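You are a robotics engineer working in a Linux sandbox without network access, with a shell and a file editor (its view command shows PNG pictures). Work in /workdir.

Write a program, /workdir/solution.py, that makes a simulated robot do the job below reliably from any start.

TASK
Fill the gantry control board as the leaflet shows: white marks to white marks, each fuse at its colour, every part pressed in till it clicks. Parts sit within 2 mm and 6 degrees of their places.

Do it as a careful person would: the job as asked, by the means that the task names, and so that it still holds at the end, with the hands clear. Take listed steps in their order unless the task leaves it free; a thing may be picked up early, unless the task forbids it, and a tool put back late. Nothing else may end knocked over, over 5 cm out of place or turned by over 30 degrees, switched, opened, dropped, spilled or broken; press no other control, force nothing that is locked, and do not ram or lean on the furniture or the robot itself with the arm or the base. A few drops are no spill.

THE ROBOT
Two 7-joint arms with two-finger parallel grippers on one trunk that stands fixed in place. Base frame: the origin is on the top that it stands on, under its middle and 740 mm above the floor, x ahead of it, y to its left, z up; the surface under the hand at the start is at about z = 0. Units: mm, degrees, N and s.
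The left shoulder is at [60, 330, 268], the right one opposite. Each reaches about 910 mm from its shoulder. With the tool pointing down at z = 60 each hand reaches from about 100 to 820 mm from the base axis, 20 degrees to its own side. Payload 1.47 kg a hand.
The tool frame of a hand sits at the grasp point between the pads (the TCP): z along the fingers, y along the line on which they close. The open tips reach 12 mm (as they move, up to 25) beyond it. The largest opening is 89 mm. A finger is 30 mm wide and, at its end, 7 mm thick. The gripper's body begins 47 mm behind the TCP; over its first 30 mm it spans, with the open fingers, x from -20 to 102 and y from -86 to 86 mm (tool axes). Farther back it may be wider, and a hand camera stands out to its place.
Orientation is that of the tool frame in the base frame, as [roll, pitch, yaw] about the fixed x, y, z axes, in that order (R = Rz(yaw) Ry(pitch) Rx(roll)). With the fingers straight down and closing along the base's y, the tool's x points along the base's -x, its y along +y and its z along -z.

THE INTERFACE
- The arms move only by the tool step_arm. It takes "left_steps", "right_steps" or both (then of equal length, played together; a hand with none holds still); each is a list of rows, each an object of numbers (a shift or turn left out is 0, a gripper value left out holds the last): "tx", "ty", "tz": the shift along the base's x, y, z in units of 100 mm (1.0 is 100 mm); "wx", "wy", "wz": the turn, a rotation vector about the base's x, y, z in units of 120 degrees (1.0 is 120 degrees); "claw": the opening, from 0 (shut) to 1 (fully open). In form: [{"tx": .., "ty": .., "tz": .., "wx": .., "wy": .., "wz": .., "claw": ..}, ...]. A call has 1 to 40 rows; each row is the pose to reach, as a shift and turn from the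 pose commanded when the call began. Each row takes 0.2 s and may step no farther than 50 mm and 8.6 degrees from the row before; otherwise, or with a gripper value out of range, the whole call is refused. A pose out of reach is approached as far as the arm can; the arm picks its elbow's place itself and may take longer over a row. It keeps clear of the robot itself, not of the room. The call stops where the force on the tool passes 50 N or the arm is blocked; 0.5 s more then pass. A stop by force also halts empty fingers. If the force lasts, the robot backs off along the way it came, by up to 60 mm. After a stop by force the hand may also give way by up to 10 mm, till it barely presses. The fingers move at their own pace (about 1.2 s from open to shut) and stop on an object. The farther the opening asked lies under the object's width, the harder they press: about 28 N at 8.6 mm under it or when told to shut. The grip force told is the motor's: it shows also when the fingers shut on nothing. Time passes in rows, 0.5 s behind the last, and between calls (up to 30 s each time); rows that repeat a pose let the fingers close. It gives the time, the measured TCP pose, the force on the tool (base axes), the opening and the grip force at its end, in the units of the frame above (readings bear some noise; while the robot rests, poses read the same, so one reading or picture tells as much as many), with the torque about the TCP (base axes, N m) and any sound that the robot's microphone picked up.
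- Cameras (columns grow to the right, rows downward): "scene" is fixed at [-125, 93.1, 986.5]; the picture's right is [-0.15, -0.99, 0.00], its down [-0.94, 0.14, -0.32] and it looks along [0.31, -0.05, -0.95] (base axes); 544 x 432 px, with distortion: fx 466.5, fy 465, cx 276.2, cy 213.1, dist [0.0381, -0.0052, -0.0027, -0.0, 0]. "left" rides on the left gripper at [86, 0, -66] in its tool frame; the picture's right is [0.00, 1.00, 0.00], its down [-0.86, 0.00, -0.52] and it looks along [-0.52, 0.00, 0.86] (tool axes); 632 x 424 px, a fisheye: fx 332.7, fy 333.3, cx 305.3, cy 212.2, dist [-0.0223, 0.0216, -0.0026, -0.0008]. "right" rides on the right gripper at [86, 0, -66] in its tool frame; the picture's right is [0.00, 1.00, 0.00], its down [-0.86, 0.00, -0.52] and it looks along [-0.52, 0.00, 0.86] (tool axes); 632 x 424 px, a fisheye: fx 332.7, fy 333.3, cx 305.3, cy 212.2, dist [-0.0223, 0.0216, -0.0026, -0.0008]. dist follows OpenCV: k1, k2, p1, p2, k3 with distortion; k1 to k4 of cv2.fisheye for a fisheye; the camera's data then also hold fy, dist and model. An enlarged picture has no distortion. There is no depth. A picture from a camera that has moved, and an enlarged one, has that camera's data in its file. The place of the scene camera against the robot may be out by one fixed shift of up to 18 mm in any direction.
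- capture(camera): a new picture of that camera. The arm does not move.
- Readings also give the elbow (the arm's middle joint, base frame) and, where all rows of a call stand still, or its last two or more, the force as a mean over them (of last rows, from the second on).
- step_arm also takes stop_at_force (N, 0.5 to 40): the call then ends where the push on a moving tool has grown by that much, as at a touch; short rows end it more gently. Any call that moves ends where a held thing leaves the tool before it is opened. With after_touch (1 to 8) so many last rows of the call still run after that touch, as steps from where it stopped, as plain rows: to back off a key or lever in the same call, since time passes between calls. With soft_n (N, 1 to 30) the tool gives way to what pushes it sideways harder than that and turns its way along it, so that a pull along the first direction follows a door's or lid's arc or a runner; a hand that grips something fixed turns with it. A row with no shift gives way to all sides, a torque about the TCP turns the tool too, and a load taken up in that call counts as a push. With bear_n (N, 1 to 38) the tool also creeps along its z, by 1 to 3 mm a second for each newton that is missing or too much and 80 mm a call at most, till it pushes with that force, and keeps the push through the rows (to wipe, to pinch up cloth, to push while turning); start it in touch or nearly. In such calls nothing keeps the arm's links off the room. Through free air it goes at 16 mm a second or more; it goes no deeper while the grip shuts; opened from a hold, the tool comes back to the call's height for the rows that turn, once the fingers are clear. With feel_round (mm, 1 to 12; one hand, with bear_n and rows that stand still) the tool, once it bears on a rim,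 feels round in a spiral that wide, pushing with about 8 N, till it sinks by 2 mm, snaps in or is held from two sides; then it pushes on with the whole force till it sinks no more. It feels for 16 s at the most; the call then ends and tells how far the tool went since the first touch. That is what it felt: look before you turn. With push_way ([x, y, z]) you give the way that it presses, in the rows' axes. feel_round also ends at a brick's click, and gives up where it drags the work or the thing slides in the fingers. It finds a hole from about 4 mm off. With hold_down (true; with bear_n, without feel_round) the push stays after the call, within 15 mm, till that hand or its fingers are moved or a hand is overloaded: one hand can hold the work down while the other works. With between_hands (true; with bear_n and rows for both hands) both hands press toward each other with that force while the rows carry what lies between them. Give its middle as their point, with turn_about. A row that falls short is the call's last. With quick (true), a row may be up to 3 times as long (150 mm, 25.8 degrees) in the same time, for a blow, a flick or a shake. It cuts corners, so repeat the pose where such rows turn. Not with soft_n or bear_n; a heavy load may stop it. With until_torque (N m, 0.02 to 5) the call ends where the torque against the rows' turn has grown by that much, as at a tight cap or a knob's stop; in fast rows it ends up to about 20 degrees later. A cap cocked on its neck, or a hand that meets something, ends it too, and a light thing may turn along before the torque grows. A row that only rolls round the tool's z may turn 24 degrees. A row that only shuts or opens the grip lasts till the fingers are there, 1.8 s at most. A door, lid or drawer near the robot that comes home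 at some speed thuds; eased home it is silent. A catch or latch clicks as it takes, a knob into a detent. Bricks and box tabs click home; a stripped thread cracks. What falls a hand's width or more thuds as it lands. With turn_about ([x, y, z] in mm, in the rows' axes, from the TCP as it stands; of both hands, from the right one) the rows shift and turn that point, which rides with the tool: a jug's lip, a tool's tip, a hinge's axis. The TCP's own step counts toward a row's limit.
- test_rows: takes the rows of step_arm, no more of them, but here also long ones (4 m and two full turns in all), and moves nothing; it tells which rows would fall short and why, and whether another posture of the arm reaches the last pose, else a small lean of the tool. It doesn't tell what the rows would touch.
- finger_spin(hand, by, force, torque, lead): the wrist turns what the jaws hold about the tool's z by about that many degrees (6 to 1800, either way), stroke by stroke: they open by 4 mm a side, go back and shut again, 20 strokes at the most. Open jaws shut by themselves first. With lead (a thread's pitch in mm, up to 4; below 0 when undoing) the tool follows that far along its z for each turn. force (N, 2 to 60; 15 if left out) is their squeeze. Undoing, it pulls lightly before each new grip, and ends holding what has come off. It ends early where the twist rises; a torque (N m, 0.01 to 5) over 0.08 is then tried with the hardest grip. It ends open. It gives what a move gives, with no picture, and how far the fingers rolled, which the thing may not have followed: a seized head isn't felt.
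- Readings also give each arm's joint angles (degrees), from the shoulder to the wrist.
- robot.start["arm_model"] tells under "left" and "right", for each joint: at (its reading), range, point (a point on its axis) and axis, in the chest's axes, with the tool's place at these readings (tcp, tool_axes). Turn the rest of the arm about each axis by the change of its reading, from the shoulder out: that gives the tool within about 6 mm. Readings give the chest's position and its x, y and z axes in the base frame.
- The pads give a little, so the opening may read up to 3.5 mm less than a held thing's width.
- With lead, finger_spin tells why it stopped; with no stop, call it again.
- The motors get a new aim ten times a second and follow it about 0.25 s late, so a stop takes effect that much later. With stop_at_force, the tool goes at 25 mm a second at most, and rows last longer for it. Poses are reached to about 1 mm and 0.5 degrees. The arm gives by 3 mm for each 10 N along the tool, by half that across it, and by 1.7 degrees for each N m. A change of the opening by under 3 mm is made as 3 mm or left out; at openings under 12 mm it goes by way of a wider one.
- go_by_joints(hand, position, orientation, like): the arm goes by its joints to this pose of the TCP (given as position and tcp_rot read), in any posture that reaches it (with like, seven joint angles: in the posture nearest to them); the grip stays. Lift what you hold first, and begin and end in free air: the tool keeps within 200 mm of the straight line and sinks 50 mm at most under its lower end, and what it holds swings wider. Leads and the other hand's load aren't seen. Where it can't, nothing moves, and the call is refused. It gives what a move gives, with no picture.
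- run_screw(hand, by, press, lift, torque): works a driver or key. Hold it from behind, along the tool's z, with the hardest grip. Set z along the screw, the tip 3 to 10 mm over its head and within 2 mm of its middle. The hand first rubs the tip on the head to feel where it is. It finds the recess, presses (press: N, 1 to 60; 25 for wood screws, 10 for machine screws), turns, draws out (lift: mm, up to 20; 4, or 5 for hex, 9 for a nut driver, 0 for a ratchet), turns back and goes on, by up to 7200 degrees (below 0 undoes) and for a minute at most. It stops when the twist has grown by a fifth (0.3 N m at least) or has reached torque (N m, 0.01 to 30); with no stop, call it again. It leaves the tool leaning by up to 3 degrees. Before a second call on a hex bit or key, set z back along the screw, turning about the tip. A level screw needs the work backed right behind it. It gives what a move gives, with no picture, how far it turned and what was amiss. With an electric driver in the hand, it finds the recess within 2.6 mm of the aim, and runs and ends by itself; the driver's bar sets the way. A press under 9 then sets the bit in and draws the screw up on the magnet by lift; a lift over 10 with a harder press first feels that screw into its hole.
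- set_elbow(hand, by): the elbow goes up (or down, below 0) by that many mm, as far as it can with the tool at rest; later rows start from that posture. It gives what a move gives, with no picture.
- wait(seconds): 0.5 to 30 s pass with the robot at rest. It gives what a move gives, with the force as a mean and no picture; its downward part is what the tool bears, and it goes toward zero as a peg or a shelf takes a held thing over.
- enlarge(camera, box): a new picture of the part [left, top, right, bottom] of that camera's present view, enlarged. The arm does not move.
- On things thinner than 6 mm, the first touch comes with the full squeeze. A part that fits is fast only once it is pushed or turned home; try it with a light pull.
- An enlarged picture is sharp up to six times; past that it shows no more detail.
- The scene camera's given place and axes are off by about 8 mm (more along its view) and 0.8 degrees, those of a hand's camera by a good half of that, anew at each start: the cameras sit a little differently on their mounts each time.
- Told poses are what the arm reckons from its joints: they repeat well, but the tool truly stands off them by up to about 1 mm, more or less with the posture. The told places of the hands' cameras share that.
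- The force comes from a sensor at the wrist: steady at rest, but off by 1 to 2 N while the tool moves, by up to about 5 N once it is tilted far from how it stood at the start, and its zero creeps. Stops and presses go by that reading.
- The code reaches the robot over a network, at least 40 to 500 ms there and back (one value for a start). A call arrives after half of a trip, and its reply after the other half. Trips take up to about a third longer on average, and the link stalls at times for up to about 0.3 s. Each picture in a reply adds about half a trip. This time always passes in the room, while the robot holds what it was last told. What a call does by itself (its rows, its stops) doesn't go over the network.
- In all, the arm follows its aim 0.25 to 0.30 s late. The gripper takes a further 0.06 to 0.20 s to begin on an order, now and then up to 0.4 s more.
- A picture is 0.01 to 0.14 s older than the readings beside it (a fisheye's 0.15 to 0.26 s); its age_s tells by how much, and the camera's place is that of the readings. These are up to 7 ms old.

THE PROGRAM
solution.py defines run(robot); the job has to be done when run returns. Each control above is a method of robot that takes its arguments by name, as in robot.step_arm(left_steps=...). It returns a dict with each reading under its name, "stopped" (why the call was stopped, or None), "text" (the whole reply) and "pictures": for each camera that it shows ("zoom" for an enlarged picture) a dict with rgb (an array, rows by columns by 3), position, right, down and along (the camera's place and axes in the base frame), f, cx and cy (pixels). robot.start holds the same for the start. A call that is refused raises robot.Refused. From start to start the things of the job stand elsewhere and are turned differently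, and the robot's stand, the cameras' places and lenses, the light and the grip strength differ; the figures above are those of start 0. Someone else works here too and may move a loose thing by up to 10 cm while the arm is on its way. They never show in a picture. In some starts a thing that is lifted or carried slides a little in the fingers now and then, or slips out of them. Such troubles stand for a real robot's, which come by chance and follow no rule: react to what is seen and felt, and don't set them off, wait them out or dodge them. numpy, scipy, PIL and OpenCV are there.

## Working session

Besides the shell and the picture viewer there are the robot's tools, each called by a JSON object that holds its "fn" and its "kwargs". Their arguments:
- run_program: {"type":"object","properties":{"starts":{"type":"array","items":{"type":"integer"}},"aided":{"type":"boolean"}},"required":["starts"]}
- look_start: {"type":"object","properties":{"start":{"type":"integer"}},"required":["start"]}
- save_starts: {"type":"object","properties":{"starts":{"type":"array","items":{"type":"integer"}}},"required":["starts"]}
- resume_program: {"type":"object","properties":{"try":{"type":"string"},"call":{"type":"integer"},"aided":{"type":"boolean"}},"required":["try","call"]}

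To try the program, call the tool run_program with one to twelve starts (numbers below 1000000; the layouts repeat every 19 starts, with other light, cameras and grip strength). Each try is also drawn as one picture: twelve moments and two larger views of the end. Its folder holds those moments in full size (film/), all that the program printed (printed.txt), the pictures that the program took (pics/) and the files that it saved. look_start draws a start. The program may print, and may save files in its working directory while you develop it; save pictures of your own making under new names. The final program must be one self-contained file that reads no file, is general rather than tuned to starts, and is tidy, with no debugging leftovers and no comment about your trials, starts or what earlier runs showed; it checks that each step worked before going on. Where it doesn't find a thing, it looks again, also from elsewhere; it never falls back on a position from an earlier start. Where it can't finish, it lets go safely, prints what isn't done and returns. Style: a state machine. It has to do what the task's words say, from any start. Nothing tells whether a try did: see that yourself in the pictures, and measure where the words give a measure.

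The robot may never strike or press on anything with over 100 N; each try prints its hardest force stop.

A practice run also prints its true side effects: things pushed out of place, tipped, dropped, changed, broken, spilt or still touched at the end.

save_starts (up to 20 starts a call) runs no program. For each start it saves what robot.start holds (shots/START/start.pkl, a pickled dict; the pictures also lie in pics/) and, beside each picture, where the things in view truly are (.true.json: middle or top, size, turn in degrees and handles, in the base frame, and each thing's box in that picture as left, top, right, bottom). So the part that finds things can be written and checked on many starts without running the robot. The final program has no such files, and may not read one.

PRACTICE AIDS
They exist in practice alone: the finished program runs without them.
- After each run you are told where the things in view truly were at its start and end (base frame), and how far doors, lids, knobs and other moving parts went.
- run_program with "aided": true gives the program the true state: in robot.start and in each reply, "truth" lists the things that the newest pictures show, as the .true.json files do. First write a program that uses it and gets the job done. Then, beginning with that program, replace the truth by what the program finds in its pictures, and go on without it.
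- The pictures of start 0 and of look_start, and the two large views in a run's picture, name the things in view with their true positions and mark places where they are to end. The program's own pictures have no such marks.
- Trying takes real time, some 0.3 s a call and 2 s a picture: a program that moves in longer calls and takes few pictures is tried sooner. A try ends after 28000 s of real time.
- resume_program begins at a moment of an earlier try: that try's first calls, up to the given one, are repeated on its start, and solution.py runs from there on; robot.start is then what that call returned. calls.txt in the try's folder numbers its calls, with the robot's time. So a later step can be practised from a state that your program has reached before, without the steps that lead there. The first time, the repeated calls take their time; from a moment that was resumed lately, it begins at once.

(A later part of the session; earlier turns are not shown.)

```bash
cd /workdir && cat src/i_scout.py src/j_grasp.py
```

```text
# ------------------------------------------------------------ looking round

class Scout:
    """Takes the cameras round the table and keeps the bench up to date."""

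    TILES = [(hand, np.array([x, y, 0.0])) for hand, ys in (('left', (425, 210)), ('right', (-5, -220)))
             for y, way in zip(ys, (1, -1)) for x in (130, 340, 530)[::way]]

    def __init__(self, mover):
        self.mover, self.rig, self.bench = mover, mover.rig, mover.bench
        self.mistaken, self.tours = [], 0

    def look(self, hand, point, radius, but=None):
        """A view that knows what stands in its way."""
        view = self.rig.look(hand, point, radius)
        if self.bench.leaflet is not None:
            view.blockers.append((CARD, self.bench.leaflet @ CARD_IN_LEAFLET))
        view.blockers += [(part.kind.shape, part.pose) for socket, part in self.bench.seated.items() if socket is not but]
        return view

    def tour(self):
        """Views of the whole table: from straight above at first, from a new side each later time."""
        slants, bearings = ((0, 15, 30), range(0, 360, 60)) if not self.tours else (
            (22, 10), [110 * self.tours + a for a in (-40, 0, 40)])
        self.tours += 1
        views = []
        for hand, spot in self.TILES:
            if works(self.mover.face, hand, spot, 430, slants, bearings, range(0, 360, 90)):
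                views.append((hand, self.look(hand, spot, 165)))
        return views

    def calibrate_cameras(self):
        """Find how each camera sits on its hand, by looking at the board from all sides."""
        middle, views = apply(self.bench.board, BOARD.middle), []
        for hand in HANDS[::-1]:
            body, stations = self.mover.body(hand), []
            for bearing in range(0, 360, 72):
                pose = axes(level(bearing), -Z, np.r_[min(middle[0], 235), middle[1], 175] + 20 * level(bearing))
                posture = self.mover.posture(hand, pose, body)
                if posture and posture[1] < 3 and least_gap(posed(pose, body), self.bench.obstacles()) > Mover.AIR:
                    stations.append((pose, posture[0]))
            way = np.sign(self.rig.joints(hand)[6]) or 1
            for pose, joints in sorted(stations, key=lambda station: -way * station[1][6]):
                if works(self.mover.go, hand, pose, joints):
                    views.append((hand, self.look(hand, middle, 135)))
        self.bench.board, self.rig.correction = calibrate(views, self.bench.board)

    def survey(self):
        """Find the board, the leaflet, the holder and the loose parts."""
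        tour, errors = self.tour(), dict(self.rig.correction)
        views = [view for _, view in tour]
        if self.bench.leaflet is None:
            self.bench.board = find_flat(views, COARSE_BOARD)
            if self.bench.board is None:
                raise Trouble('the board is not in sight')
            self.bench.board[2, 3] = 0.0
            self.calibrate_cameras()
            for hand, view in tour:
                view.camera = view.camera @ inverse(errors[hand]) @ self.rig.correction[hand]
        leaflet = find_leaflet(views)
        if leaflet is None and self.bench.leaflet is None:
            raise Trouble('the leaflet is not in sight')
        if leaflet is not None:
            self.bench.leaflet = leaflet
            for view in views:
                view.blockers.append((CARD, leaflet @ CARD_IN_LEAFLET))
        self.bench.holder = find_flat(views, HOLDER)
        self.take_stock(views)

    def chance(self, part):
        """How far a sighting is to be believed: less on the crowded board, beyond
        the own bench, and where nothing was found before."""
        misleading = self.bench.off_board(part.middle) == 0 or not -370 < part.middle[1] - self.bench.board[1, 3] < 320
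        wrong = sum(part.kind is other.kind and norm((part.middle - other.middle)[:2]) < 12 for other in self.mistaken)
        return 0.6 ** (misleading + wrong)

    def take_stock(self, views, near=None):
        """Add the parts that these views show to what is known. Weak sightings, those beyond the
        number still missing and mere spots in the colour of a missing part are kept as doubtful."""
        missing = [socket.kind for socket in SOCKETS if socket not in self.bench.seated]
        seen = [part for view in views for part in find_parts(view, [kind for kind in KINDS if kind in missing], self.bench)]
        known, self.bench.loose, self.bench.doubtful = self.bench.loose, [], []
        for part in seen + known:
            part.worth *= self.chance(part) if part in seen else 0.5 if self.should_show(views, part) else 1.0
        for part in distinct(seen + known):
            if part.kind in missing and (part.worth > LEAST_WORTH or part in known):
                missing.remove(part.kind)
                self.bench.loose.append(part)
            elif part in seen:
                self.bench.doubtful.append(part)
        for kind in KINDS:
            self.bench.doubtful += self.guesses(views, kind, near) if kind in missing else []

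    def guesses(self, views, kind, near):
        """Where a part might lie that has the look of none at rest; the nearer to a point, the likelier."""
        guesses = []
        others = [*self.bench.seated.values(), *self.bench.loose, *(part for part in self.bench.doubtful if part.kind is kind)]
        for spot, strength in (found for view in views for found in spots_of(view, kind, others)):
            guess = Part(kind, about_middle(kind.shape, np.eye(4), np.r_[spot[:2], self.bench.floor(spot) + 0.4 * kind.shape.span]))
            nearness = 1.0 if near is None else np.exp(-norm((spot - near)[:2]) / 100)
            guesses.append(replace(guess, worth=LEAST_WORTH * min(2 * strength, 1.0) * nearness * self.chance(guess) ** 2))
        return [guess for guess in distinct(guesses)[:3] if guess.worth > 0.01]

    @staticmethod
    def should_show(views, part):
        return any(view.shows(apply(part.pose, part.kind.shape.hull), 25).all() for view in views)

    @staticmethod
    def nearer_hand(point):
        return 'left' if point[1] > 20 else 'right'

    def search_near(self, point):
        """Look over the table round a point."""
        hand = self.nearer_hand(point)
        self.mover.face(hand, point, 380)
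        self.take_stock([self.look(hand, point, 150)], point)

    def inspect(self, part):
        """Measure a part from two sides. Gives None where it is not there."""
        hand, middle = self.nearer_hand(part.middle), part.middle
        self.mover.face(hand, middle, 215, (20, 10, 35))
        views = [self.look(hand, middle, 42)]
        first = heading(views[0].eye - middle)
        if works(self.mover.face, hand, middle, 215, (30, 42), [first + a for a in (180, 135, -135, 90, -90)]):
            views.append(self.look(hand, middle, 42))
        return measure(views, part.kind, middle, self.bench)

    def confirmed(self, part, careful):
        """A sighting made sure of and entered as a loose part. Where nothing
        is there, the table round it is searched instead and None is given."""
        plain = not careful and part.worth > 0.45 and part.kind.rests[0] is Z and lean(part.pose[:3, 2]) < 10
        seen, trusted = part if plain else self.inspect(part), part in self.bench.loose
        (self.bench.loose if trusted else self.bench.doubtful).remove(part)
        if seen:
            self.bench.loose.append(self.bench.grounded(seen))
            return self.bench.loose[-1]
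        self.mistaken.append(part)
        if trusted:
            self.search_near(part.middle)
        return None


# ------------------------------------------------------------------ grasps

STANDOFF = 26.0
LEAST_CONTACT, LEAST_SEATING_CONTACT = 11.0, 30.0
MOST_SEATING_LEAN = 27.0
# The room round a part as a grasp is tried: how much wider than the part the fingers
# open, how far they stay from other things, and what that costs.
ROOMS = ((13.0, 3.0, 0.0), (9.0, 2.0, 0.7), (6.0, 0.8, 2.0))


@dataclass(eq=False)
class Grasp:
    """A hold with the tool's pose and the held face's points, both in the part's frame."""
    hold: Hold
    tool: np.ndarray
    face: np.ndarray
    cost: float
    opening: float = 0.0

    def contact(self):
        """The area on which a pad bears."""
        x, _, z = apply(inverse(self.tool), self.face).T
        beyond = np.maximum(np.c_[np.abs(x) - PAD_HALF_WIDTH, z - tip_reach(self.hold.width)] + 3, 0)
        return self.hold.area * (np.linalg.norm(beyond, axis=1) < 3).mean()

    def squared(self, kind):
        """The grasp with the pads flat on the held faces and those midway between them."""
        on_sleeve = kind.round and not self.hold.spare
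        across = unit(self.tool[:3, 1] * ((1, 1, 0) if on_sleeve else np.eye(3)[self.hold.axis]))
        position = self.tool[:3, 3] + across * (across @ (self.hold.middle - self.tool[:3, 3]))
        along = unit(np.cross(self.tool[:3, 0], across))
        face = apply(turn(Z, heading(across) - 90), self.hold.points) if on_sleeve else self.face
        return replace(self, tool=axes(np.cross(across, along), along, position), face=face)

    def boxes(self, opening=None):
        """The room that the hand takes as it opens and shuts, in the tool's frame."""
        opening = opening or self.opening
        return np.vstack([finger_boxes(self.hold.width, opening), palm_boxes(opening)])


def approaches(kind, way, tilts, slides):
    """Grasps with the fingers pointing about this way (in the part's frame) and their
    tips just level with the held faces; the plainest first."""
    grasps = []
    for hold in kind.holds:
        rolls = (0,) if not kind.round else range(0, 180, 15) if abs(way[2]) > 0.9 else (heading(way),)
        for roll, side, tilt in itertools.product(rolls, (1, -1), tilts):
            across, face = side * turn(Z, roll)[:3, hold.axis], apply(turn(Z, roll), hold.points)
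            along = apply(turn(across, tilt), unit(way - (way @ across) * across))
            if along @ way > 0.55:
                tool = axes(np.cross(across, along), along, hold.middle)
                side_reach, _, top = apply(inverse(tool), face).min(0) / 0.92
                cost = (np.degrees(np.arccos(min(along @ way, 1))) / 22) ** 2 + 1.5 * hold.spare
                grasps += [Grasp(hold, tool @ shift(slide, 0, top - tip_reach(hold.width)), face, cost + abs(slide) / 15)
                           for slide in slides if abs(slide) + side_reach < PAD_HALF_WIDTH - 2]
    return sorted(grasps, key=lambda grasp: grasp.cost)


def sunk(kind, grasp, opening, obstacles, clearance):
    """An approach taken as deep as the obstacles (in the part's frame) let it go, or None."""
    hand, fingers = grasp.boxes(opening), finger_boxes(grasp.hold.width + 1, opening)

    def free(depth):
        tool = grasp.tool @ shift(z=depth)
        return (least_gap(posed(tool, hand), obstacles, 5) > clearance
                and (kind.round or box_gaps(posed(tool, fingers), kind.shape.boxes).min() > 0.4))

    extent = np.ptp(apply(inverse(grasp.tool), grasp.face)[:, 2]) / 0.92
    depth = wanted = deepest = min(kind.grip_depth, extent + (4 if kind.round else 2))
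    if not free(wanted):
        depth = 2.0
        if not free(depth):
            return None
        for _ in range(5):
            middle = (depth + deepest) / 2
            depth, deepest = (middle, deepest) if free(middle) else (depth, middle)
    grasp = Grasp(grasp.hold, grasp.tool @ shift(z=depth), grasp.face, grasp.cost, opening)
    if grasp.contact() < LEAST_CONTACT:
        return None
    grasp.cost += 30 / grasp.contact() + 4 * (1 - depth / wanted) ** 2
    return grasp


def widened(boxes, margin):
    """The boxes, grown sideways but not upward."""
    boxes = boxes.copy()
    boxes[:, 3:6] += margin * np.sqrt(np.maximum(1 - boxes[:, 12:15] ** 2, 0))
    return boxes


@dataclass(eq=False)
class Move:
    """A hand's pose with the joint angles for it, and the cost of the way that it belongs to."""
    cost: float
    hand: str
    pose: np.ndarray
    joints: np.ndarray
    grasp: Grasp = None


def cheapest(moves):
    return min((move for move in moves if move), key=lambda move: move.cost, default=None)


class Planner:
    """Chooses how a part gets from where it lies into its socket."""

    PASSING, SETTING_DOWN = 2.5, 9.0

    def __init__(self, mover):
        self.mover, self.rig, self.bench = mover, mover.rig, mover.bench
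        self.barred = []

    def bar(self, move, within=5.0):
        """Keep off a move that turned out not to work, and off those within some mm of it."""
        self.barred.append((move, within))

    def move(self, hand, pose, grasp=None):
        """The move to a pose while the other arm is parked, or None."""
        if any(hand == move.hand and (np.array(gap(pose, move.pose)) < (within, 9)).all() for move, within in self.barred):
            return None
        posture = self.mover.posture(hand, pose, hand_boxes(grasp.opening if grasp else 0))
        stretch = max(0, norm((pose[:3, 3] - self.rig.arms[hand].foot)[:2]) - 420) / 400
        return posture and Move(posture[1] + stretch, hand, pose, posture[0], grasp)

    def seating(self, hand, grasp, socket, obstacles):
        """The move that seats a part which is held like this, or None."""
        tilt, moves = lean(-grasp.tool[:3, 2]), []
        if tilt > MOST_SEATING_LEAN or grasp.hold.spare or grasp.contact() < LEAST_SEATING_CONTACT:
            return None
        for half_turn in socket.kind.turns:
            pose = self.bench.board @ socket.seat @ turn(Z, half_turn) @ grasp.tool
            if least_gap(posed(pose, grasp.boxes(grasp.hold.width + 7)), obstacles, 5) > 0.3:
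                moves.append(self.move(hand, pose, grasp))
        move = cheapest(moves)
        if move:
            stripe_hidden = socket.kind.round * (np.degrees(np.arccos(np.clip(-grasp.tool[1, 0], -1, 1))) / 35) ** 2
            off_centre = max(0, norm(apply(grasp.tool, tip_reach(grasp.hold.width) * Z)[:2]) - 7)
            move.cost += (tilt / 15) ** 2 + (45 / grasp.contact()) ** 2 + (off_centre / 8) ** 2 + stripe_hidden
        return move

    def takings(self, giver, given, socket, obstacles):
        """The grasps with which the other hand could take a part over and seat it; the best first."""
        kind, grasps = socket.kind, []
        giving = np.vstack([posed(given.tool @ shift(z=-back), given.boxes(given.hold.width + 9)) for back in (0, STANDOFF)])
        for grasp in approaches(kind, -Z, (0, -12, 12), (0, -6, 6)):
            if grasps and grasp.cost > min(found.cost for found in grasps) + 0.5:
                break
            grasp = not grasp.hold.spare and sunk(kind, grasp, grasp.hold.width + 11, giving, 2.5)
            if grasp and least_gap(posed(grasp.tool @ shift(z=-STANDOFF), grasp.boxes()), giving, 9) > 6:
                seating = self.seating(OTHER[giver], grasp, socket, obstacles)
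                if seating:
                    grasp.cost += seating.cost
                    grasps.append(grasp)
        return sorted(grasps, key=lambda grasp: grasp.cost)

    def onward_cost(self, hand, grasp, socket, obstacles):
        """What it takes to get a part that is held like this into its socket; with no socket, out of the way."""
        if not socket:
            return self.SETTING_DOWN
        seating = self.seating(hand, grasp, socket, obstacles)
        if seating:
            return min(seating.cost, self.SETTING_DOWN)
        takings = lean(-grasp.tool[:3, 2]) > 40 and self.takings(hand, grasp, socket, obstacles)
        return min(self.PASSING + takings[0].cost, self.SETTING_DOWN) if takings else self.SETTING_DOWN

    def picking(self, part, socket):
        """The best move to take a loose part, or None."""
        obstacles, best = self.bench.obstacles(part), None
        near = obstacles[point_gaps(part.middle[None], obstacles)[0] < 200]
        around = [posed(inverse(part.pose), widened(near, margin)) for _, margin, _ in ROOMS]
        least_onward = self.SETTING_DOWN if not socket else self.PASSING + 0.5 if lean(part.pose[:3, 2]) > 75 else 0.0
        for approach in approaches(part.kind, -part.pose[2, :3], (0, -12, 12, -24, 24, -36, 36, -48, 48),
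                                   (0, -6, 6, -12, 12, -17.5, 17.5, -22, 22)):
            if best and approach.cost + least_onward > best.cost - 0.5:
                break
            grasps = []
            for (wider, _, cost), boxes in zip(ROOMS, around):
                if not grasps or grasps[-1].cost > approach.cost + cost + 1.5:
                    grasp = sunk(part.kind, approach, approach.hold.width + wider, boxes, 0.4)
                    if grasp:
                        grasp.cost += cost
                        grasps.append(grasp)
            grasp = cheapest(grasps)
            for hand in HANDS if grasp else ():
                move = self.move(hand, part.pose @ grasp.tool, grasp)
                if move and not (best and move.cost + grasp.cost + least_onward > best.cost):
                    move.cost += grasp.cost + self.onward_cost(hand, grasp, socket, obstacles)
                    best = cheapest([best, move])
        return best

    def meeting(self, giver, given, taken):
        """The giver's and the taker's moves for passing a part from one grasp to the other, or None."""
        taker, obstacles, options = OTHER[giver], self.bench.obstacles(), []
        inward, to_giver = {hand: -SIDE[hand] * Y for hand in HANDS}, inverse(taken.tool) @ given.tool
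        for tilt, swivel, roll in itertools.product(range(0, 91, 15), (0, -25, 25), range(0, 360, 15)):
            taking = turn(Z, swivel) @ turn(np.cross(inward[taker], Z), tilt) @ axes(level(roll), -Z)
            ways = {taker: taking[:3, 2], giver: (taking @ to_giver)[:3, 2]}
            if ways[giver][2] < 0.2 and (tilt or not swivel):
                options.append((sum(norm(ways[hand] - unit(inward[hand] - Z + 0.2 * X)) ** 2 for hand in HANDS), taking))
        places = [np.array([x, y, z]) for x, z in ((290, 105), (290, 150), (260, 210)) for y in (0, -60, -120)]
        risks = [place[2] / 100 + abs(place[1]) / 150 + max(0, 1.5 - self.bench.off_board(place) / 40) for place in places]
        best = None
        for count, (cost, taking) in enumerate(sorted(options, key=lambda option: option[0])):
            for risk, place in sorted(zip(risks, places), key=lambda option: option[0]):
                if best and (2 * cost + risk > best[0] - 0.5 or count > 40):
                    break
                poses = {taker: placed(taking, place), giver: placed(taking, place) @ to_giver}
                bodies = {taker: taken.boxes(), giver: given.boxes(given.hold.width + 9)}
                if all(least_gap(posed(poses[hand], bodies[hand]), obstacles) > Mover.AIR + 3 for hand in HANDS):
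                    moves = [self.move(giver, poses[giver], given), self.move(taker, poses[taker], taken)]
                    if all(moves) and self.mover.room_between(
                            giver, moves[0].joints, bodies[giver], moves[1].joints, bodies[taker]) > Mover.AIR:
                        total = 2 * cost + risk + sum(move.cost for move in moves)
                        best = min(best or (np.inf,), (total, *moves), key=lambda option: option[0])
        return best and best[1:]

    def setting_down(self, hand, kind, grasp):
        """The move that lays a held part on a free spot of the table, or None."""
        obstacles, rests, moves = self.bench.obstacles(), [], []
        ups = [unit(-grasp.tool[:3, 2] * (1, 1, 0) + 1e-6 * X)] if kind.round else [X, -X, Y, -Y, Z, -Z]
        for up in ups + [-grasp.tool[:3, 2]]:
            tilt, bottom = lean(-(tipped(up) @ grasp.tool)[:3, 2]), (kind.shape.hull @ up).min()
            hand_low = box_gaps(posed(shift(z=300) @ tipped(up) @ grasp.tool, grasp.boxes()), TABLE).min() - 300
            steady = kind.round or any(abs(up @ rest) > 0.99 for rest in kind.rests)
            rests.append(((tilt / 25) ** 2 + max(0, bottom - hand_low) + 3 * (not steady), shift(z=-min(bottom, hand_low)) @ tipped(up)))
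        rest = min(rests, key=lambda option: option[0])[1]
        spots = np.array([(x, y, 40.0) for x in range(170, 460, 20) for y in range(-240, 420, 20)])
        room = point_gaps(spots * (1, 1, 0), obstacles[1:]).min(1)
        from_foot = np.min([np.linalg.norm(spots - arm.foot, axis=1) for arm in self.rig.arms.values()], axis=0)
        cost = ((np.maximum(0, 70 - room) / 15) ** 2 + (np.maximum(0, 260 - from_foot) / 50) ** 2
                + np.linalg.norm(spots[:, :2] - (310, 60 * SIDE[hand] + 30), axis=1) / 120)
        for i in np.argsort(cost)[:30:3]:
            for yaw in range(-180, 180, 30):
                pose = shift(*spots[i, :2]) @ turn(Z, yaw) @ rest @ grasp.tool
                move = least_gap(posed(pose, grasp.boxes()), obstacles[1:]) > 8 and self.move(hand, pose, grasp)
                if move:
                    move.cost += cost[i] + abs(yaw) / 120
                    moves.append(move)
            if len(moves) > 12:
                break
        return cheapest(moves)

    def pressing(self, socket):
        """The move that sets the shut fingertips on a seated part, or None."""
        top = apply(self.bench.board @ socket.seat, (*socket.kind.holds[0].middle[:2], socket.kind.shape.high[2]))
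        poses = [axes(level(yaw), -Z, top + tip_reach(0) * Z) for yaw in range(0, 360, 90)]
        obstacles = self.bench.obstacles(self.bench.seated[socket])
        return cheapest(self.move(hand, pose) for hand in HANDS for pose in poses
                        if least_gap(posed(pose, hand_boxes(0)), obstacles) > 2)
```

```bash
cd /workdir && cat src/k_hands.py src/l_job.py
```

```text
# ---------------------------------------------------------- handling parts

class Hands:
    """Takes, passes, lays down and seats one part at a time."""

    # For each try at a socket: how far toward the camera it begins, as the part's place is least sure
    # that way; the push; and how widely the part feels round for its hole.
    TRIES = ((0, 28, 3), (1.2, 28, 3), (-1.2, 34, 3), (0, 34, 5))

    def __init__(self, mover, scout, planner):
        self.mover, self.scout, self.planner = mover, scout, planner
        self.rig, self.bench = mover.rig, mover.bench
        self.hand, self.kind, self.grasp = HANDS[0], None, None

    def note_hold(self, hand, kind=None, grasp=None):
        self.hand, self.kind, self.grasp = hand, kind, grasp
        for each in HANDS:
            self.mover.held[each] = Part(kind, inverse(grasp.tool)) if grasp and each == hand else None

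    def held(self):
        """The held part as it now stands in the base frame."""
        return Part(self.kind, self.rig.tool(self.hand) @ inverse(self.grasp.tool))

    def grips(self, hand, hold):
        return max(hold.width - 4.0, 1.0) < self.rig.opening(hand) < hold.width + 1.5

    def check_hold(self):
        if not self.grips(self.hand, self.grasp.hold):
            raise Trouble(f'the {self.kind.name} has slipped in the {self.hand} hand')

    def short_of(self, move, way):
        """The hand, the pose and the joint angles of a move that is shifted some way."""
        pose = moved(move.pose, way)
        joints = self.rig.arms[move.hand].solve(pose, move.joints)
        if joints is None:
            raise Trouble(f'the {move.hand} arm has no posture for that pose')
        return move.hand, pose, joints

    def adjust(self, hand, pose):
        """Make a short, exact move."""
        self.mover.swing(hand, pose, self.rig.joints(hand))

    def rise(self, hand, height):
        """Lift a hand, straight up if it can and else backward."""
        for up in (height, height / 2):
            for pose in (moved(self.rig.aim[hand], up * Z), self.rig.aim[hand] @ shift(z=-up)):
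                if self.rig.reaches(hand, pose):
                    return self.rig.glide(hand, pose, 10.0)
        raise Trouble(f'the {hand} hand cannot rise')

    def close_in(self, hand, pose, beyond=0.0):
        """Slide the open fingers round a part. A touch near the end of the way is the floor under it."""
        if not self.rig.reaches(hand, pose):
            raise Trouble(f'the {hand} hand would meet the robot')
        if self.rig.feel(hand, pose @ shift(z=beyond)):
            short = apply(inverse(self.rig.tool(hand)), pose[:3, 3])[2]
            self.adjust(hand, self.rig.tool(hand) @ shift(z=-0.7 if short < 2.5 else -STANDOFF + short))
            if short >= 2.5:
                raise Trouble(f'the {hand} fingers met something {short:.0f} mm early')

    def shut_on(self, hand, part, grasp):
        """Grip a part, and give the grasp as it came about."""
        self.rig.grip(hand, 0)
        if not self.grips(hand, grasp.hold):
            width = self.rig.opening(hand)
            self.rig.grip(hand, grasp.opening)
            raise Trouble(f'the {hand} fingers shut to {width:.0f} mm and not on the {part.kind.name}')
        astray = apply(inverse(part.pose @ grasp.tool), self.rig.tool(hand)[:3, 3])
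        return replace(grasp, tool=grasp.tool @ shift(astray[0], 0, astray[2]))

    def hover(self, move):
        """Bring the open fingers over a loose part."""
        self.rig.grip(move.hand, move.grasp.opening)
        self.mover.go(*self.short_of(move, -STANDOFF * move.pose[:3, 2]))

    def sight_loose(self, hand, part):
        """The part as it shows under the hovering fingers, or None where it is gone."""
        view = self.scout.look(hand, part.middle, part.kind.shape.span + 14)
        turns = [turn(Z, quarter + a) for quarter in (0, 90, 180, 270) for a in range(-12, 13, 4)]
        seen = followed(view, self.bench.grounded(part), resting(part), turns, 7)
        return seen if (seen.worth > 0.25 and seen.support > 0.52) or (seen.worth > 0.12 and seen.support > 0.7) else None

    def pick(self, part, move):
        hand, pose = move.hand, part.pose @ move.grasp.tool
        self.adjust(hand, pose @ shift(z=-STANDOFF))
        tips = box_gaps(posed(pose, move.grasp.boxes()), TABLE).min() - self.bench.floor(part.middle)
        self.close_in(hand, pose, 2.0 if -2 < tips < 1.5 else 0.0)
        self.note_hold(hand, part.kind, self.shut_on(hand, part, move.grasp))
        self.bench.loose.remove(part)
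        self.rise(hand, 65)
        self.check_hold()

    def measure_held(self, view, play, least_support):
        """Measure how the part sits in the fingers. Tells whether it shows there as it should."""
        self.check_hold()
        self.grasp = self.grasp.squared(self.kind)
        tool = self.rig.tool(self.hand)
        seen = in_fingers(view, self.held(), tool, play)
        if seen.support > least_support:
            self.note_hold(self.hand, self.kind, replace(self.grasp, tool=inverse(seen.pose) @ tool))
        return seen.support > least_support

    def sight_held(self):
        return self.measure_held(self.scout.look(self.hand, self.held().middle, self.kind.shape.span + 8), 0.6, 0.45)

    def pass_over(self, giving, taking):
        """Pass the held part to the other hand."""
        giver, taker, grasp = giving.hand, taking.hand, taking.grasp
        self.mover.go(giver, giving.pose, giving.joints)
        self.check_hold()
        self.rig.grip(taker, grasp.opening)
        _, far, joints = self.short_of(taking, -(STANDOFF + 35) * taking.pose[:3, 2])
        self.mover.travel(taker, far, joints)
        try:
            taken = self.take_over(taking)
        except Trouble:
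            self.rig.glide(taker, far, 10.0)
            raise
        self.rig.grip(giver, self.grasp.hold.width + 9)
        self.note_hold(taker, self.kind, taken)
        self.rig.glide(giver, self.rig.aim[giver] @ shift(z=-STANDOFF - 35), 10.0)
        self.check_hold()

    def take_over(self, taking):
        """Shut the free hand on the part that the other holds out to it."""
        taker, grasp, expected = taking.hand, taking.grasp, taking.pose @ inverse(taking.grasp.tool)
        self.adjust(taker, taking.pose @ shift(z=-STANDOFF))
        part = self.held()
        view = self.scout.look(taker, part.middle, part.kind.shape.span + 10)
        view.blockers.append((finger_shape(self.rig.opening(self.hand)), self.rig.tool(self.hand)))
        part = followed(view, part, loose_in_roll(part, spring(1.0, 2.0)), [np.eye(4)], 5)
        if part.support < 0.4 or norm(part.middle - apply(expected, self.kind.shape.middle)) > 3.0:
            raise Trouble(f'the {self.kind.name} has slid in the {self.hand} hand')
        if part.kind.round:
            roll = heading(apply(inverse(placed(part.pose, (0, 0, 0))), expected[:3, 0]))
            grasp = replace(grasp, tool=turn(Z, roll) @ grasp.tool)
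        self.adjust(taker, part.pose @ grasp.tool @ shift(z=-STANDOFF))
        self.close_in(taker, part.pose @ grasp.tool)
        return self.shut_on(taker, part, grasp)

    def lay_down(self, move):
        """Lay the held part on the table, and give it as it then lies."""
        hand = self.hand
        self.mover.go(*self.short_of(move, 35 * Z))
        self.rig.feel(hand, moved(move.pose, -3 * Z))
        if self.rig.tool(hand)[2, 3] > move.pose[2, 3] + 12:
            self.rise(hand, 30)
            raise Trouble('the spot on the table is not free')
        self.bench.loose.append(self.held())
        self.let_go(10)
        return self.bench.loose[-1]

    def let_go(self, wider):
        """Open the fingers this much wider than the part, and lift them off it."""
        hand = self.hand
        self.rig.grip(hand, self.grasp.hold.width + wider)
        self.note_hold(hand)
        self.rise(hand, 35)

    def lower_and_let_go(self):
        """Set the held part down on whatever is under it."""
        tool = self.rig.tool(self.hand)
        self.rig.step(self.hand, self.rig.rows(self.hand, moved(tool, -tool[2, 3] * Z), 4.0), stop_at_force=4.0)
        self.let_go(10)

    def sight_board(self, view, part):
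        """The board's pose as a close view shows it behind a part, or None."""
        view.blockers.append((part.kind.shape, part.pose))
        fit = fit_edges([view], BOARD, self.bench.board, spring((1.5, 1.5, 0.4), (0.1, 0.1, 0.2)), (2, 1, 0.5))
        view.blockers.pop()
        return fit.pose if fit.support > 0.3 else None

    def sight_socket(self, socket, move, play=0.3, least_support=0.5):
        """The tool's pose that seats the held part, from one picture of it and the socket."""
        view = self.scout.look(self.hand, (self.held().middle + apply(self.bench.board, socket.seat[:3, 3])) / 2, 46)
        if not self.measure_held(view, play, least_support):
            raise Trouble(f'the {self.kind.name} does not show in the {self.hand} hand as it should')
        board = self.sight_board(view, self.held())
        if board is None:
            raise Trouble('the board does not show well')
        goal = min((board @ socket.seat @ turn(Z, a) @ self.grasp.tool for a in self.kind.turns),
                   key=lambda goal: gap(goal, move.pose)[1])
        if (np.array(gap(goal, move.pose)) > (6, 10)).any():
            self.rise(self.hand, 20)
            raise Trouble(f'the {self.kind.name} has shifted in the {self.hand} hand')
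        return goal

    def insert(self, socket, move):
        """Put the held part into a socket and press it. Tells whether it clicked."""
        hand, pins, play = self.hand, -self.kind.shape.low[2], 0.3
        self.mover.go(*self.short_of(move, (pins + 10) * Z))
        goal = self.sight_socket(socket, move)
        for toward, force, search in self.TRIES:
            self.adjust(hand, moved(goal, (pins + 4) * Z))
            goal, play = self.sight_socket(socket, move, play), 1.5
            self.adjust(hand, moved(goal, (pins + 2.5) * Z + toward * unit(goal[:3, 0] * (1, 1, 0))))
            if self.rig.bear(hand, force, 3, feel_round=search):
                return True
            if (self.rig.tool(hand) - goal)[2, 3] < pins / 2:
                goal = self.sight_socket(socket, replace(move, pose=goal), play, 0.2)
                if (self.rig.tool(hand) - goal)[2, 3] < pins / 2:
                    return False
            self.adjust(hand, moved(self.rig.tool(hand), 8 * Z))
        self.rise(hand, 20)
        raise Trouble(f'the {self.kind.name} does not enter {socket.name}')

    def height_seen(self, socket):
        """How far the part in a socket stands above its seat, as the hand's camera sees it; or None."""
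        part = self.bench.seated[socket]
        view = self.scout.look(self.hand, part.middle, 46, socket)
        board = self.sight_board(view, part)
        if board is None:
            return None
        seat, stiffness = board @ socket.seat, spring((0.15, 0.15, 2), (1.5, 1.5, 0.5))
        seen = max((judged([view], part.kind, fit_edges([view], part.kind.shape, seat @ shift(z=z), stiffness, (1.6, 0.9, 0.5)))
                    for z in np.arange(0, 1 - part.kind.shape.low[2], 2.0)), key=lambda found: found.worth)
        return apply(inverse(seat), seen.middle)[2] - part.kind.shape.middle[2] if seen.worth > 0.25 else None

    def heights(self, socket):
        """The same from where the hand stands and then from two other sides, wherever the part shows."""
        middle = self.bench.seated[socket].middle
        for bearings in ((), (180, 135, 225), (90, 270, 0)):
            if bearings:
                self.hand = self.scout.nearer_hand(middle)
                in_sight = works(self.mover.face, self.hand, middle, 215, (30, 40), bearings)
            else:
                ahead = apply(inverse(self.rig.camera(self.hand)), middle)
                in_sight = norm(ahead) < 260 and lean(ahead) < 28
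            height = self.height_seen(socket) if in_sight else None
            if height is not None:
                yield height

    def press_home(self, move):
        """Press a part down with the shut fingertips; the move is theirs with the part seated.
        Tells whether it clicked."""
        hand = move.hand
        self.rig.grip(hand, 0)
        self.mover.go(*self.short_of(move, 25 * Z))
        self.rig.feel(hand, move.pose)
        clicked = self.rig.bear(hand, 30, 14, soft_n=4)
        self.rig.step(hand, self.rig.rows(hand, moved(self.rig.aim[hand], 45 * Z), 10.0))
        self.rig.grip(hand, 40)
        self.hand = hand
        return clicked


# --------------------------------------------------------------- the job

@dataclass
class Effort:
    """What has been spent on the present step."""
    states: int = 0
    mishaps: int = 0
    misses: int = 0
    tours: int = 0
    presses: int = 0


class Job:
    """The state machine: each state is a method that gives the next state."""

    MOST = Effort(states=90, mishaps=3, misses=4, tours=3, presses=2)
    MOST_REVIEWS = 5
    # How high a seated part may seem to stand, without and with a click.
    HOME = (2.0, 3.0)

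    def __init__(self, robot):
        self.rig, self.bench = Rig(robot), Bench()
        self.mover = Mover(self.rig, self.bench)
        self.scout, self.planner = Scout(self.mover), Planner(self.mover)
        self.hands = Hands(self.mover, self.scout, self.planner)
        self.socket = self.part = self.move = self.taking = self.last_seen = None
        self.agenda, self.done, self.reviews = list(SOCKETS), [], 0
        self.spent, self.clicked = Effort(), False

    def run(self):
        state = self.begin
        while state:
            self.spent.states += 1
            if self.spent.states == self.MOST.states:
                state = self.give_up
            elif self.spent.states == self.MOST.states + 10:
                state = self.finish
            try:
                state = state()
            except (Trouble, ArithmeticError, LookupError, ValueError, cv2.error) as trouble:
                print(f'{self.socket.name if self.socket else "Survey"}: {trouble}.')
                state = self.recover

    def begin(self):
        for hand in HANDS:
            works(self.rig.glide, hand, moved(self.rig.tool(hand), max(0, 320 - self.rig.tool(hand)[2, 3]) * Z))
        return self.survey

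    def survey(self):
        if self.spent.tours == self.MOST.tours:
            return self.give_up
        self.spent.tours, self.spent.misses = self.spent.tours + 1, 0
        self.scout.survey()
        return self.locate if self.socket else self.choose

    def choose(self):
        """Turn to the leaflet's next step."""
        self.socket = self.part = self.move = None
        self.spent, self.clicked = Effort(), False
        self.planner.barred.clear()
        if self.rig.pops or not self.agenda:
            return self.review if self.reviews < self.MOST_REVIEWS else self.finish
        self.socket = self.agenda.pop(0)
        return self.verify if self.socket in self.bench.seated else self.locate

    def review(self):
        """Look over the seated parts again, at the end or when one was heard to come out.
        Those that may have come loose are taken up anew, and so are the steps that failed."""
        pops, self.rig.pops, self.reviews = self.rig.pops, [], self.reviews + 1
        self.done = [socket for socket in self.done
                     if all(norm((self.bench.seated[socket].middle - pop)[:2]) > 70 for pop in pops)
                     and any(height < self.HOME[True] for height in self.hands.heights(socket))]
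        self.agenda = [socket for socket in SOCKETS if socket not in self.done]
        return self.choose if self.agenda else self.finish

    def locate(self):
        """Choose the loose part to take next, and measure it closely unless it plainly stands upright.
        What lies close to the socket goes first, as it could not be got at later."""
        kind, self.move = self.socket.kind, None
        parts = (self.spent.mishaps < self.MOST.mishaps and self.bench.crowding(self.socket)
                 or [part for part in self.bench.loose if part.kind is kind]
                 or [part for part in self.bench.doubtful if part.kind is kind])
        if not parts or self.spent.misses == self.MOST.misses:
            return self.survey
        self.part = max(parts, key=lambda part: (part.kind is not kind, part.worth))
        self.part = self.scout.confirmed(self.part, self.spent.mishaps > 0)
        self.spent.misses = 0 if self.part else self.spent.misses + 1
        return self.approach if self.part else self.locate

    def search(self):
        self.spent.mishaps += 1
        self.scout.search_near(self.last_seen)
        return self.locate

    def approach(self):
        self.move = self.planner.picking(self.part, self.socket if self.part.kind is self.socket.kind else None)
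        if not self.move:
            return self.make_room
        if works(self.hands.hover, self.move):
            return self.aim
        self.planner.bar(self.move, 25.0)
        return self.approach

    def make_room(self):
        """The fingers cannot get round the part, so its nearest neighbour is moved first."""
        self.planner.barred.clear()
        distances = {other: norm(other.middle - self.part.middle) for other in self.bench.loose if other is not self.part}
        if min(distances.values(), default=np.inf) > 80:
            raise Trouble(f'the fingers have no room round the {self.part.kind.name}')
        self.part = self.scout.confirmed(min(distances, key=distances.get), True)
        return self.approach if self.part else self.locate

    def aim(self):
        """Measure the part once more from the fingers' place over it."""
        part = self.part
        seen = self.hands.sight_loose(self.move.hand, part)
        if not seen:
            self.planner.bar(self.move)
            part.worth, self.last_seen = 0.1, part.middle
            return self.search
        distance, angle = gap(part.pose, seen.pose)
        part.pose = seen.pose
        return self.pick if distance < 2.5 and angle < 12 else self.approach

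    def pick(self):
        self.hands.pick(self.part, self.move)
        return self.route

    def route(self):
        """See how the part sits in the fingers, and choose its way from there."""
        hands, obstacles, self.move = self.hands, self.bench.obstacles(), None
        shows = hands.sight_held()
        self.spent.mishaps += not shows
        if not shows or hands.kind is not self.socket.kind:
            return self.lay_down
        self.move = self.planner.seating(hands.hand, hands.grasp, self.socket, obstacles)
        if self.move:
            return self.insert
        for taken in self.planner.takings(hands.hand, hands.grasp, self.socket, obstacles)[:2]:
            self.move, self.taking = self.planner.meeting(hands.hand, hands.grasp, taken) or (None, None)
            if self.move:
                return self.pass_over
        return self.lay_down

    def pass_over(self):
        self.hands.pass_over(self.move, self.taking)
        return self.route

    def lay_down(self):
        hands = self.hands
        self.move = self.planner.setting_down(hands.hand, hands.kind, hands.grasp)
        if not self.move:
            raise Trouble('there is no free spot on the table')
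        self.part = hands.lay_down(self.move)
        return self.locate if self.spent.states < self.MOST.states else self.give_up

    def insert(self):
        self.clicked = self.hands.insert(self.socket, self.move)
        return self.release

    def release(self):
        """Leave the part in its socket."""
        self.bench.seated[self.socket] = Part(self.socket.kind, self.bench.board @ self.socket.seat)
        self.part = self.move = None
        self.spent.presses = 0
        self.hands.let_go(7)
        return self.verify

    def verify(self):
        """A part is home when it has clicked, or been pressed once more, and shows at
        the height of its seat. One that will not go home is taken for a loose one."""
        height = next(self.hands.heights(self.socket), None)
        if height is not None and height < self.HOME[self.clicked] and (self.clicked or self.spent.presses):
            self.done.append(self.socket)
            return self.choose
        if height is not None and self.spent.presses < self.MOST.presses:
            return self.press
        self.last_seen, self.clicked = self.bench.seated.pop(self.socket).middle, False
        return self.search

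    def press(self):
        self.spent.presses += 1
        self.move = self.planner.pressing(self.socket)
        if self.move:
            self.clicked |= self.hands.press_home(self.move)
        return self.verify

    def recover(self):
        """Go on from what the hands now hold."""
        hands, move, self.move = self.hands, self.move, None
        if not self.socket:
            return self.begin
        if hands.grasp and self.rig.grip(hands.hand, 0) < 1.0:
            self.last_seen = hands.held().middle
            if norm(hands.held().pose[:3, 3] - apply(self.bench.board, self.socket.seat[:3, 3])) < 20:
                return self.release
            hands.let_go(20)
            return self.search
        self.spent.mishaps += 1
        if move:
            self.planner.bar(move)
        if hands.grasp:
            return self.route if self.spent.mishaps % self.MOST.mishaps and hands.grips(hands.hand, hands.grasp.hold) else self.lay_down
        if self.part:
            self.part.worth = 0.0
        return self.verify if self.socket in self.bench.seated else self.locate

    def give_up(self):
        self.spent.states = max(self.spent.states, self.MOST.states)
        if self.hands.grasp:
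            return self.lay_down
        return self.choose if self.socket else self.finish

    def finish(self):
        """Leave the hands empty and clear of the work, and tell what is not done."""
        steps = [self.hands.lower_and_let_go] if self.hands.grasp else []
        for step in steps + [partial(self.mover.park, hand) for hand in HANDS]:
            try:
                step()
            except Trouble as trouble:
                print(f'Finish: {trouble}.')
        missing = [socket.name for socket in SOCKETS if socket not in self.done]
        print('Not done: ' + ', '.join(missing) if missing else 'All parts are seated.')


def run(robot):
    Job(robot).run()
```

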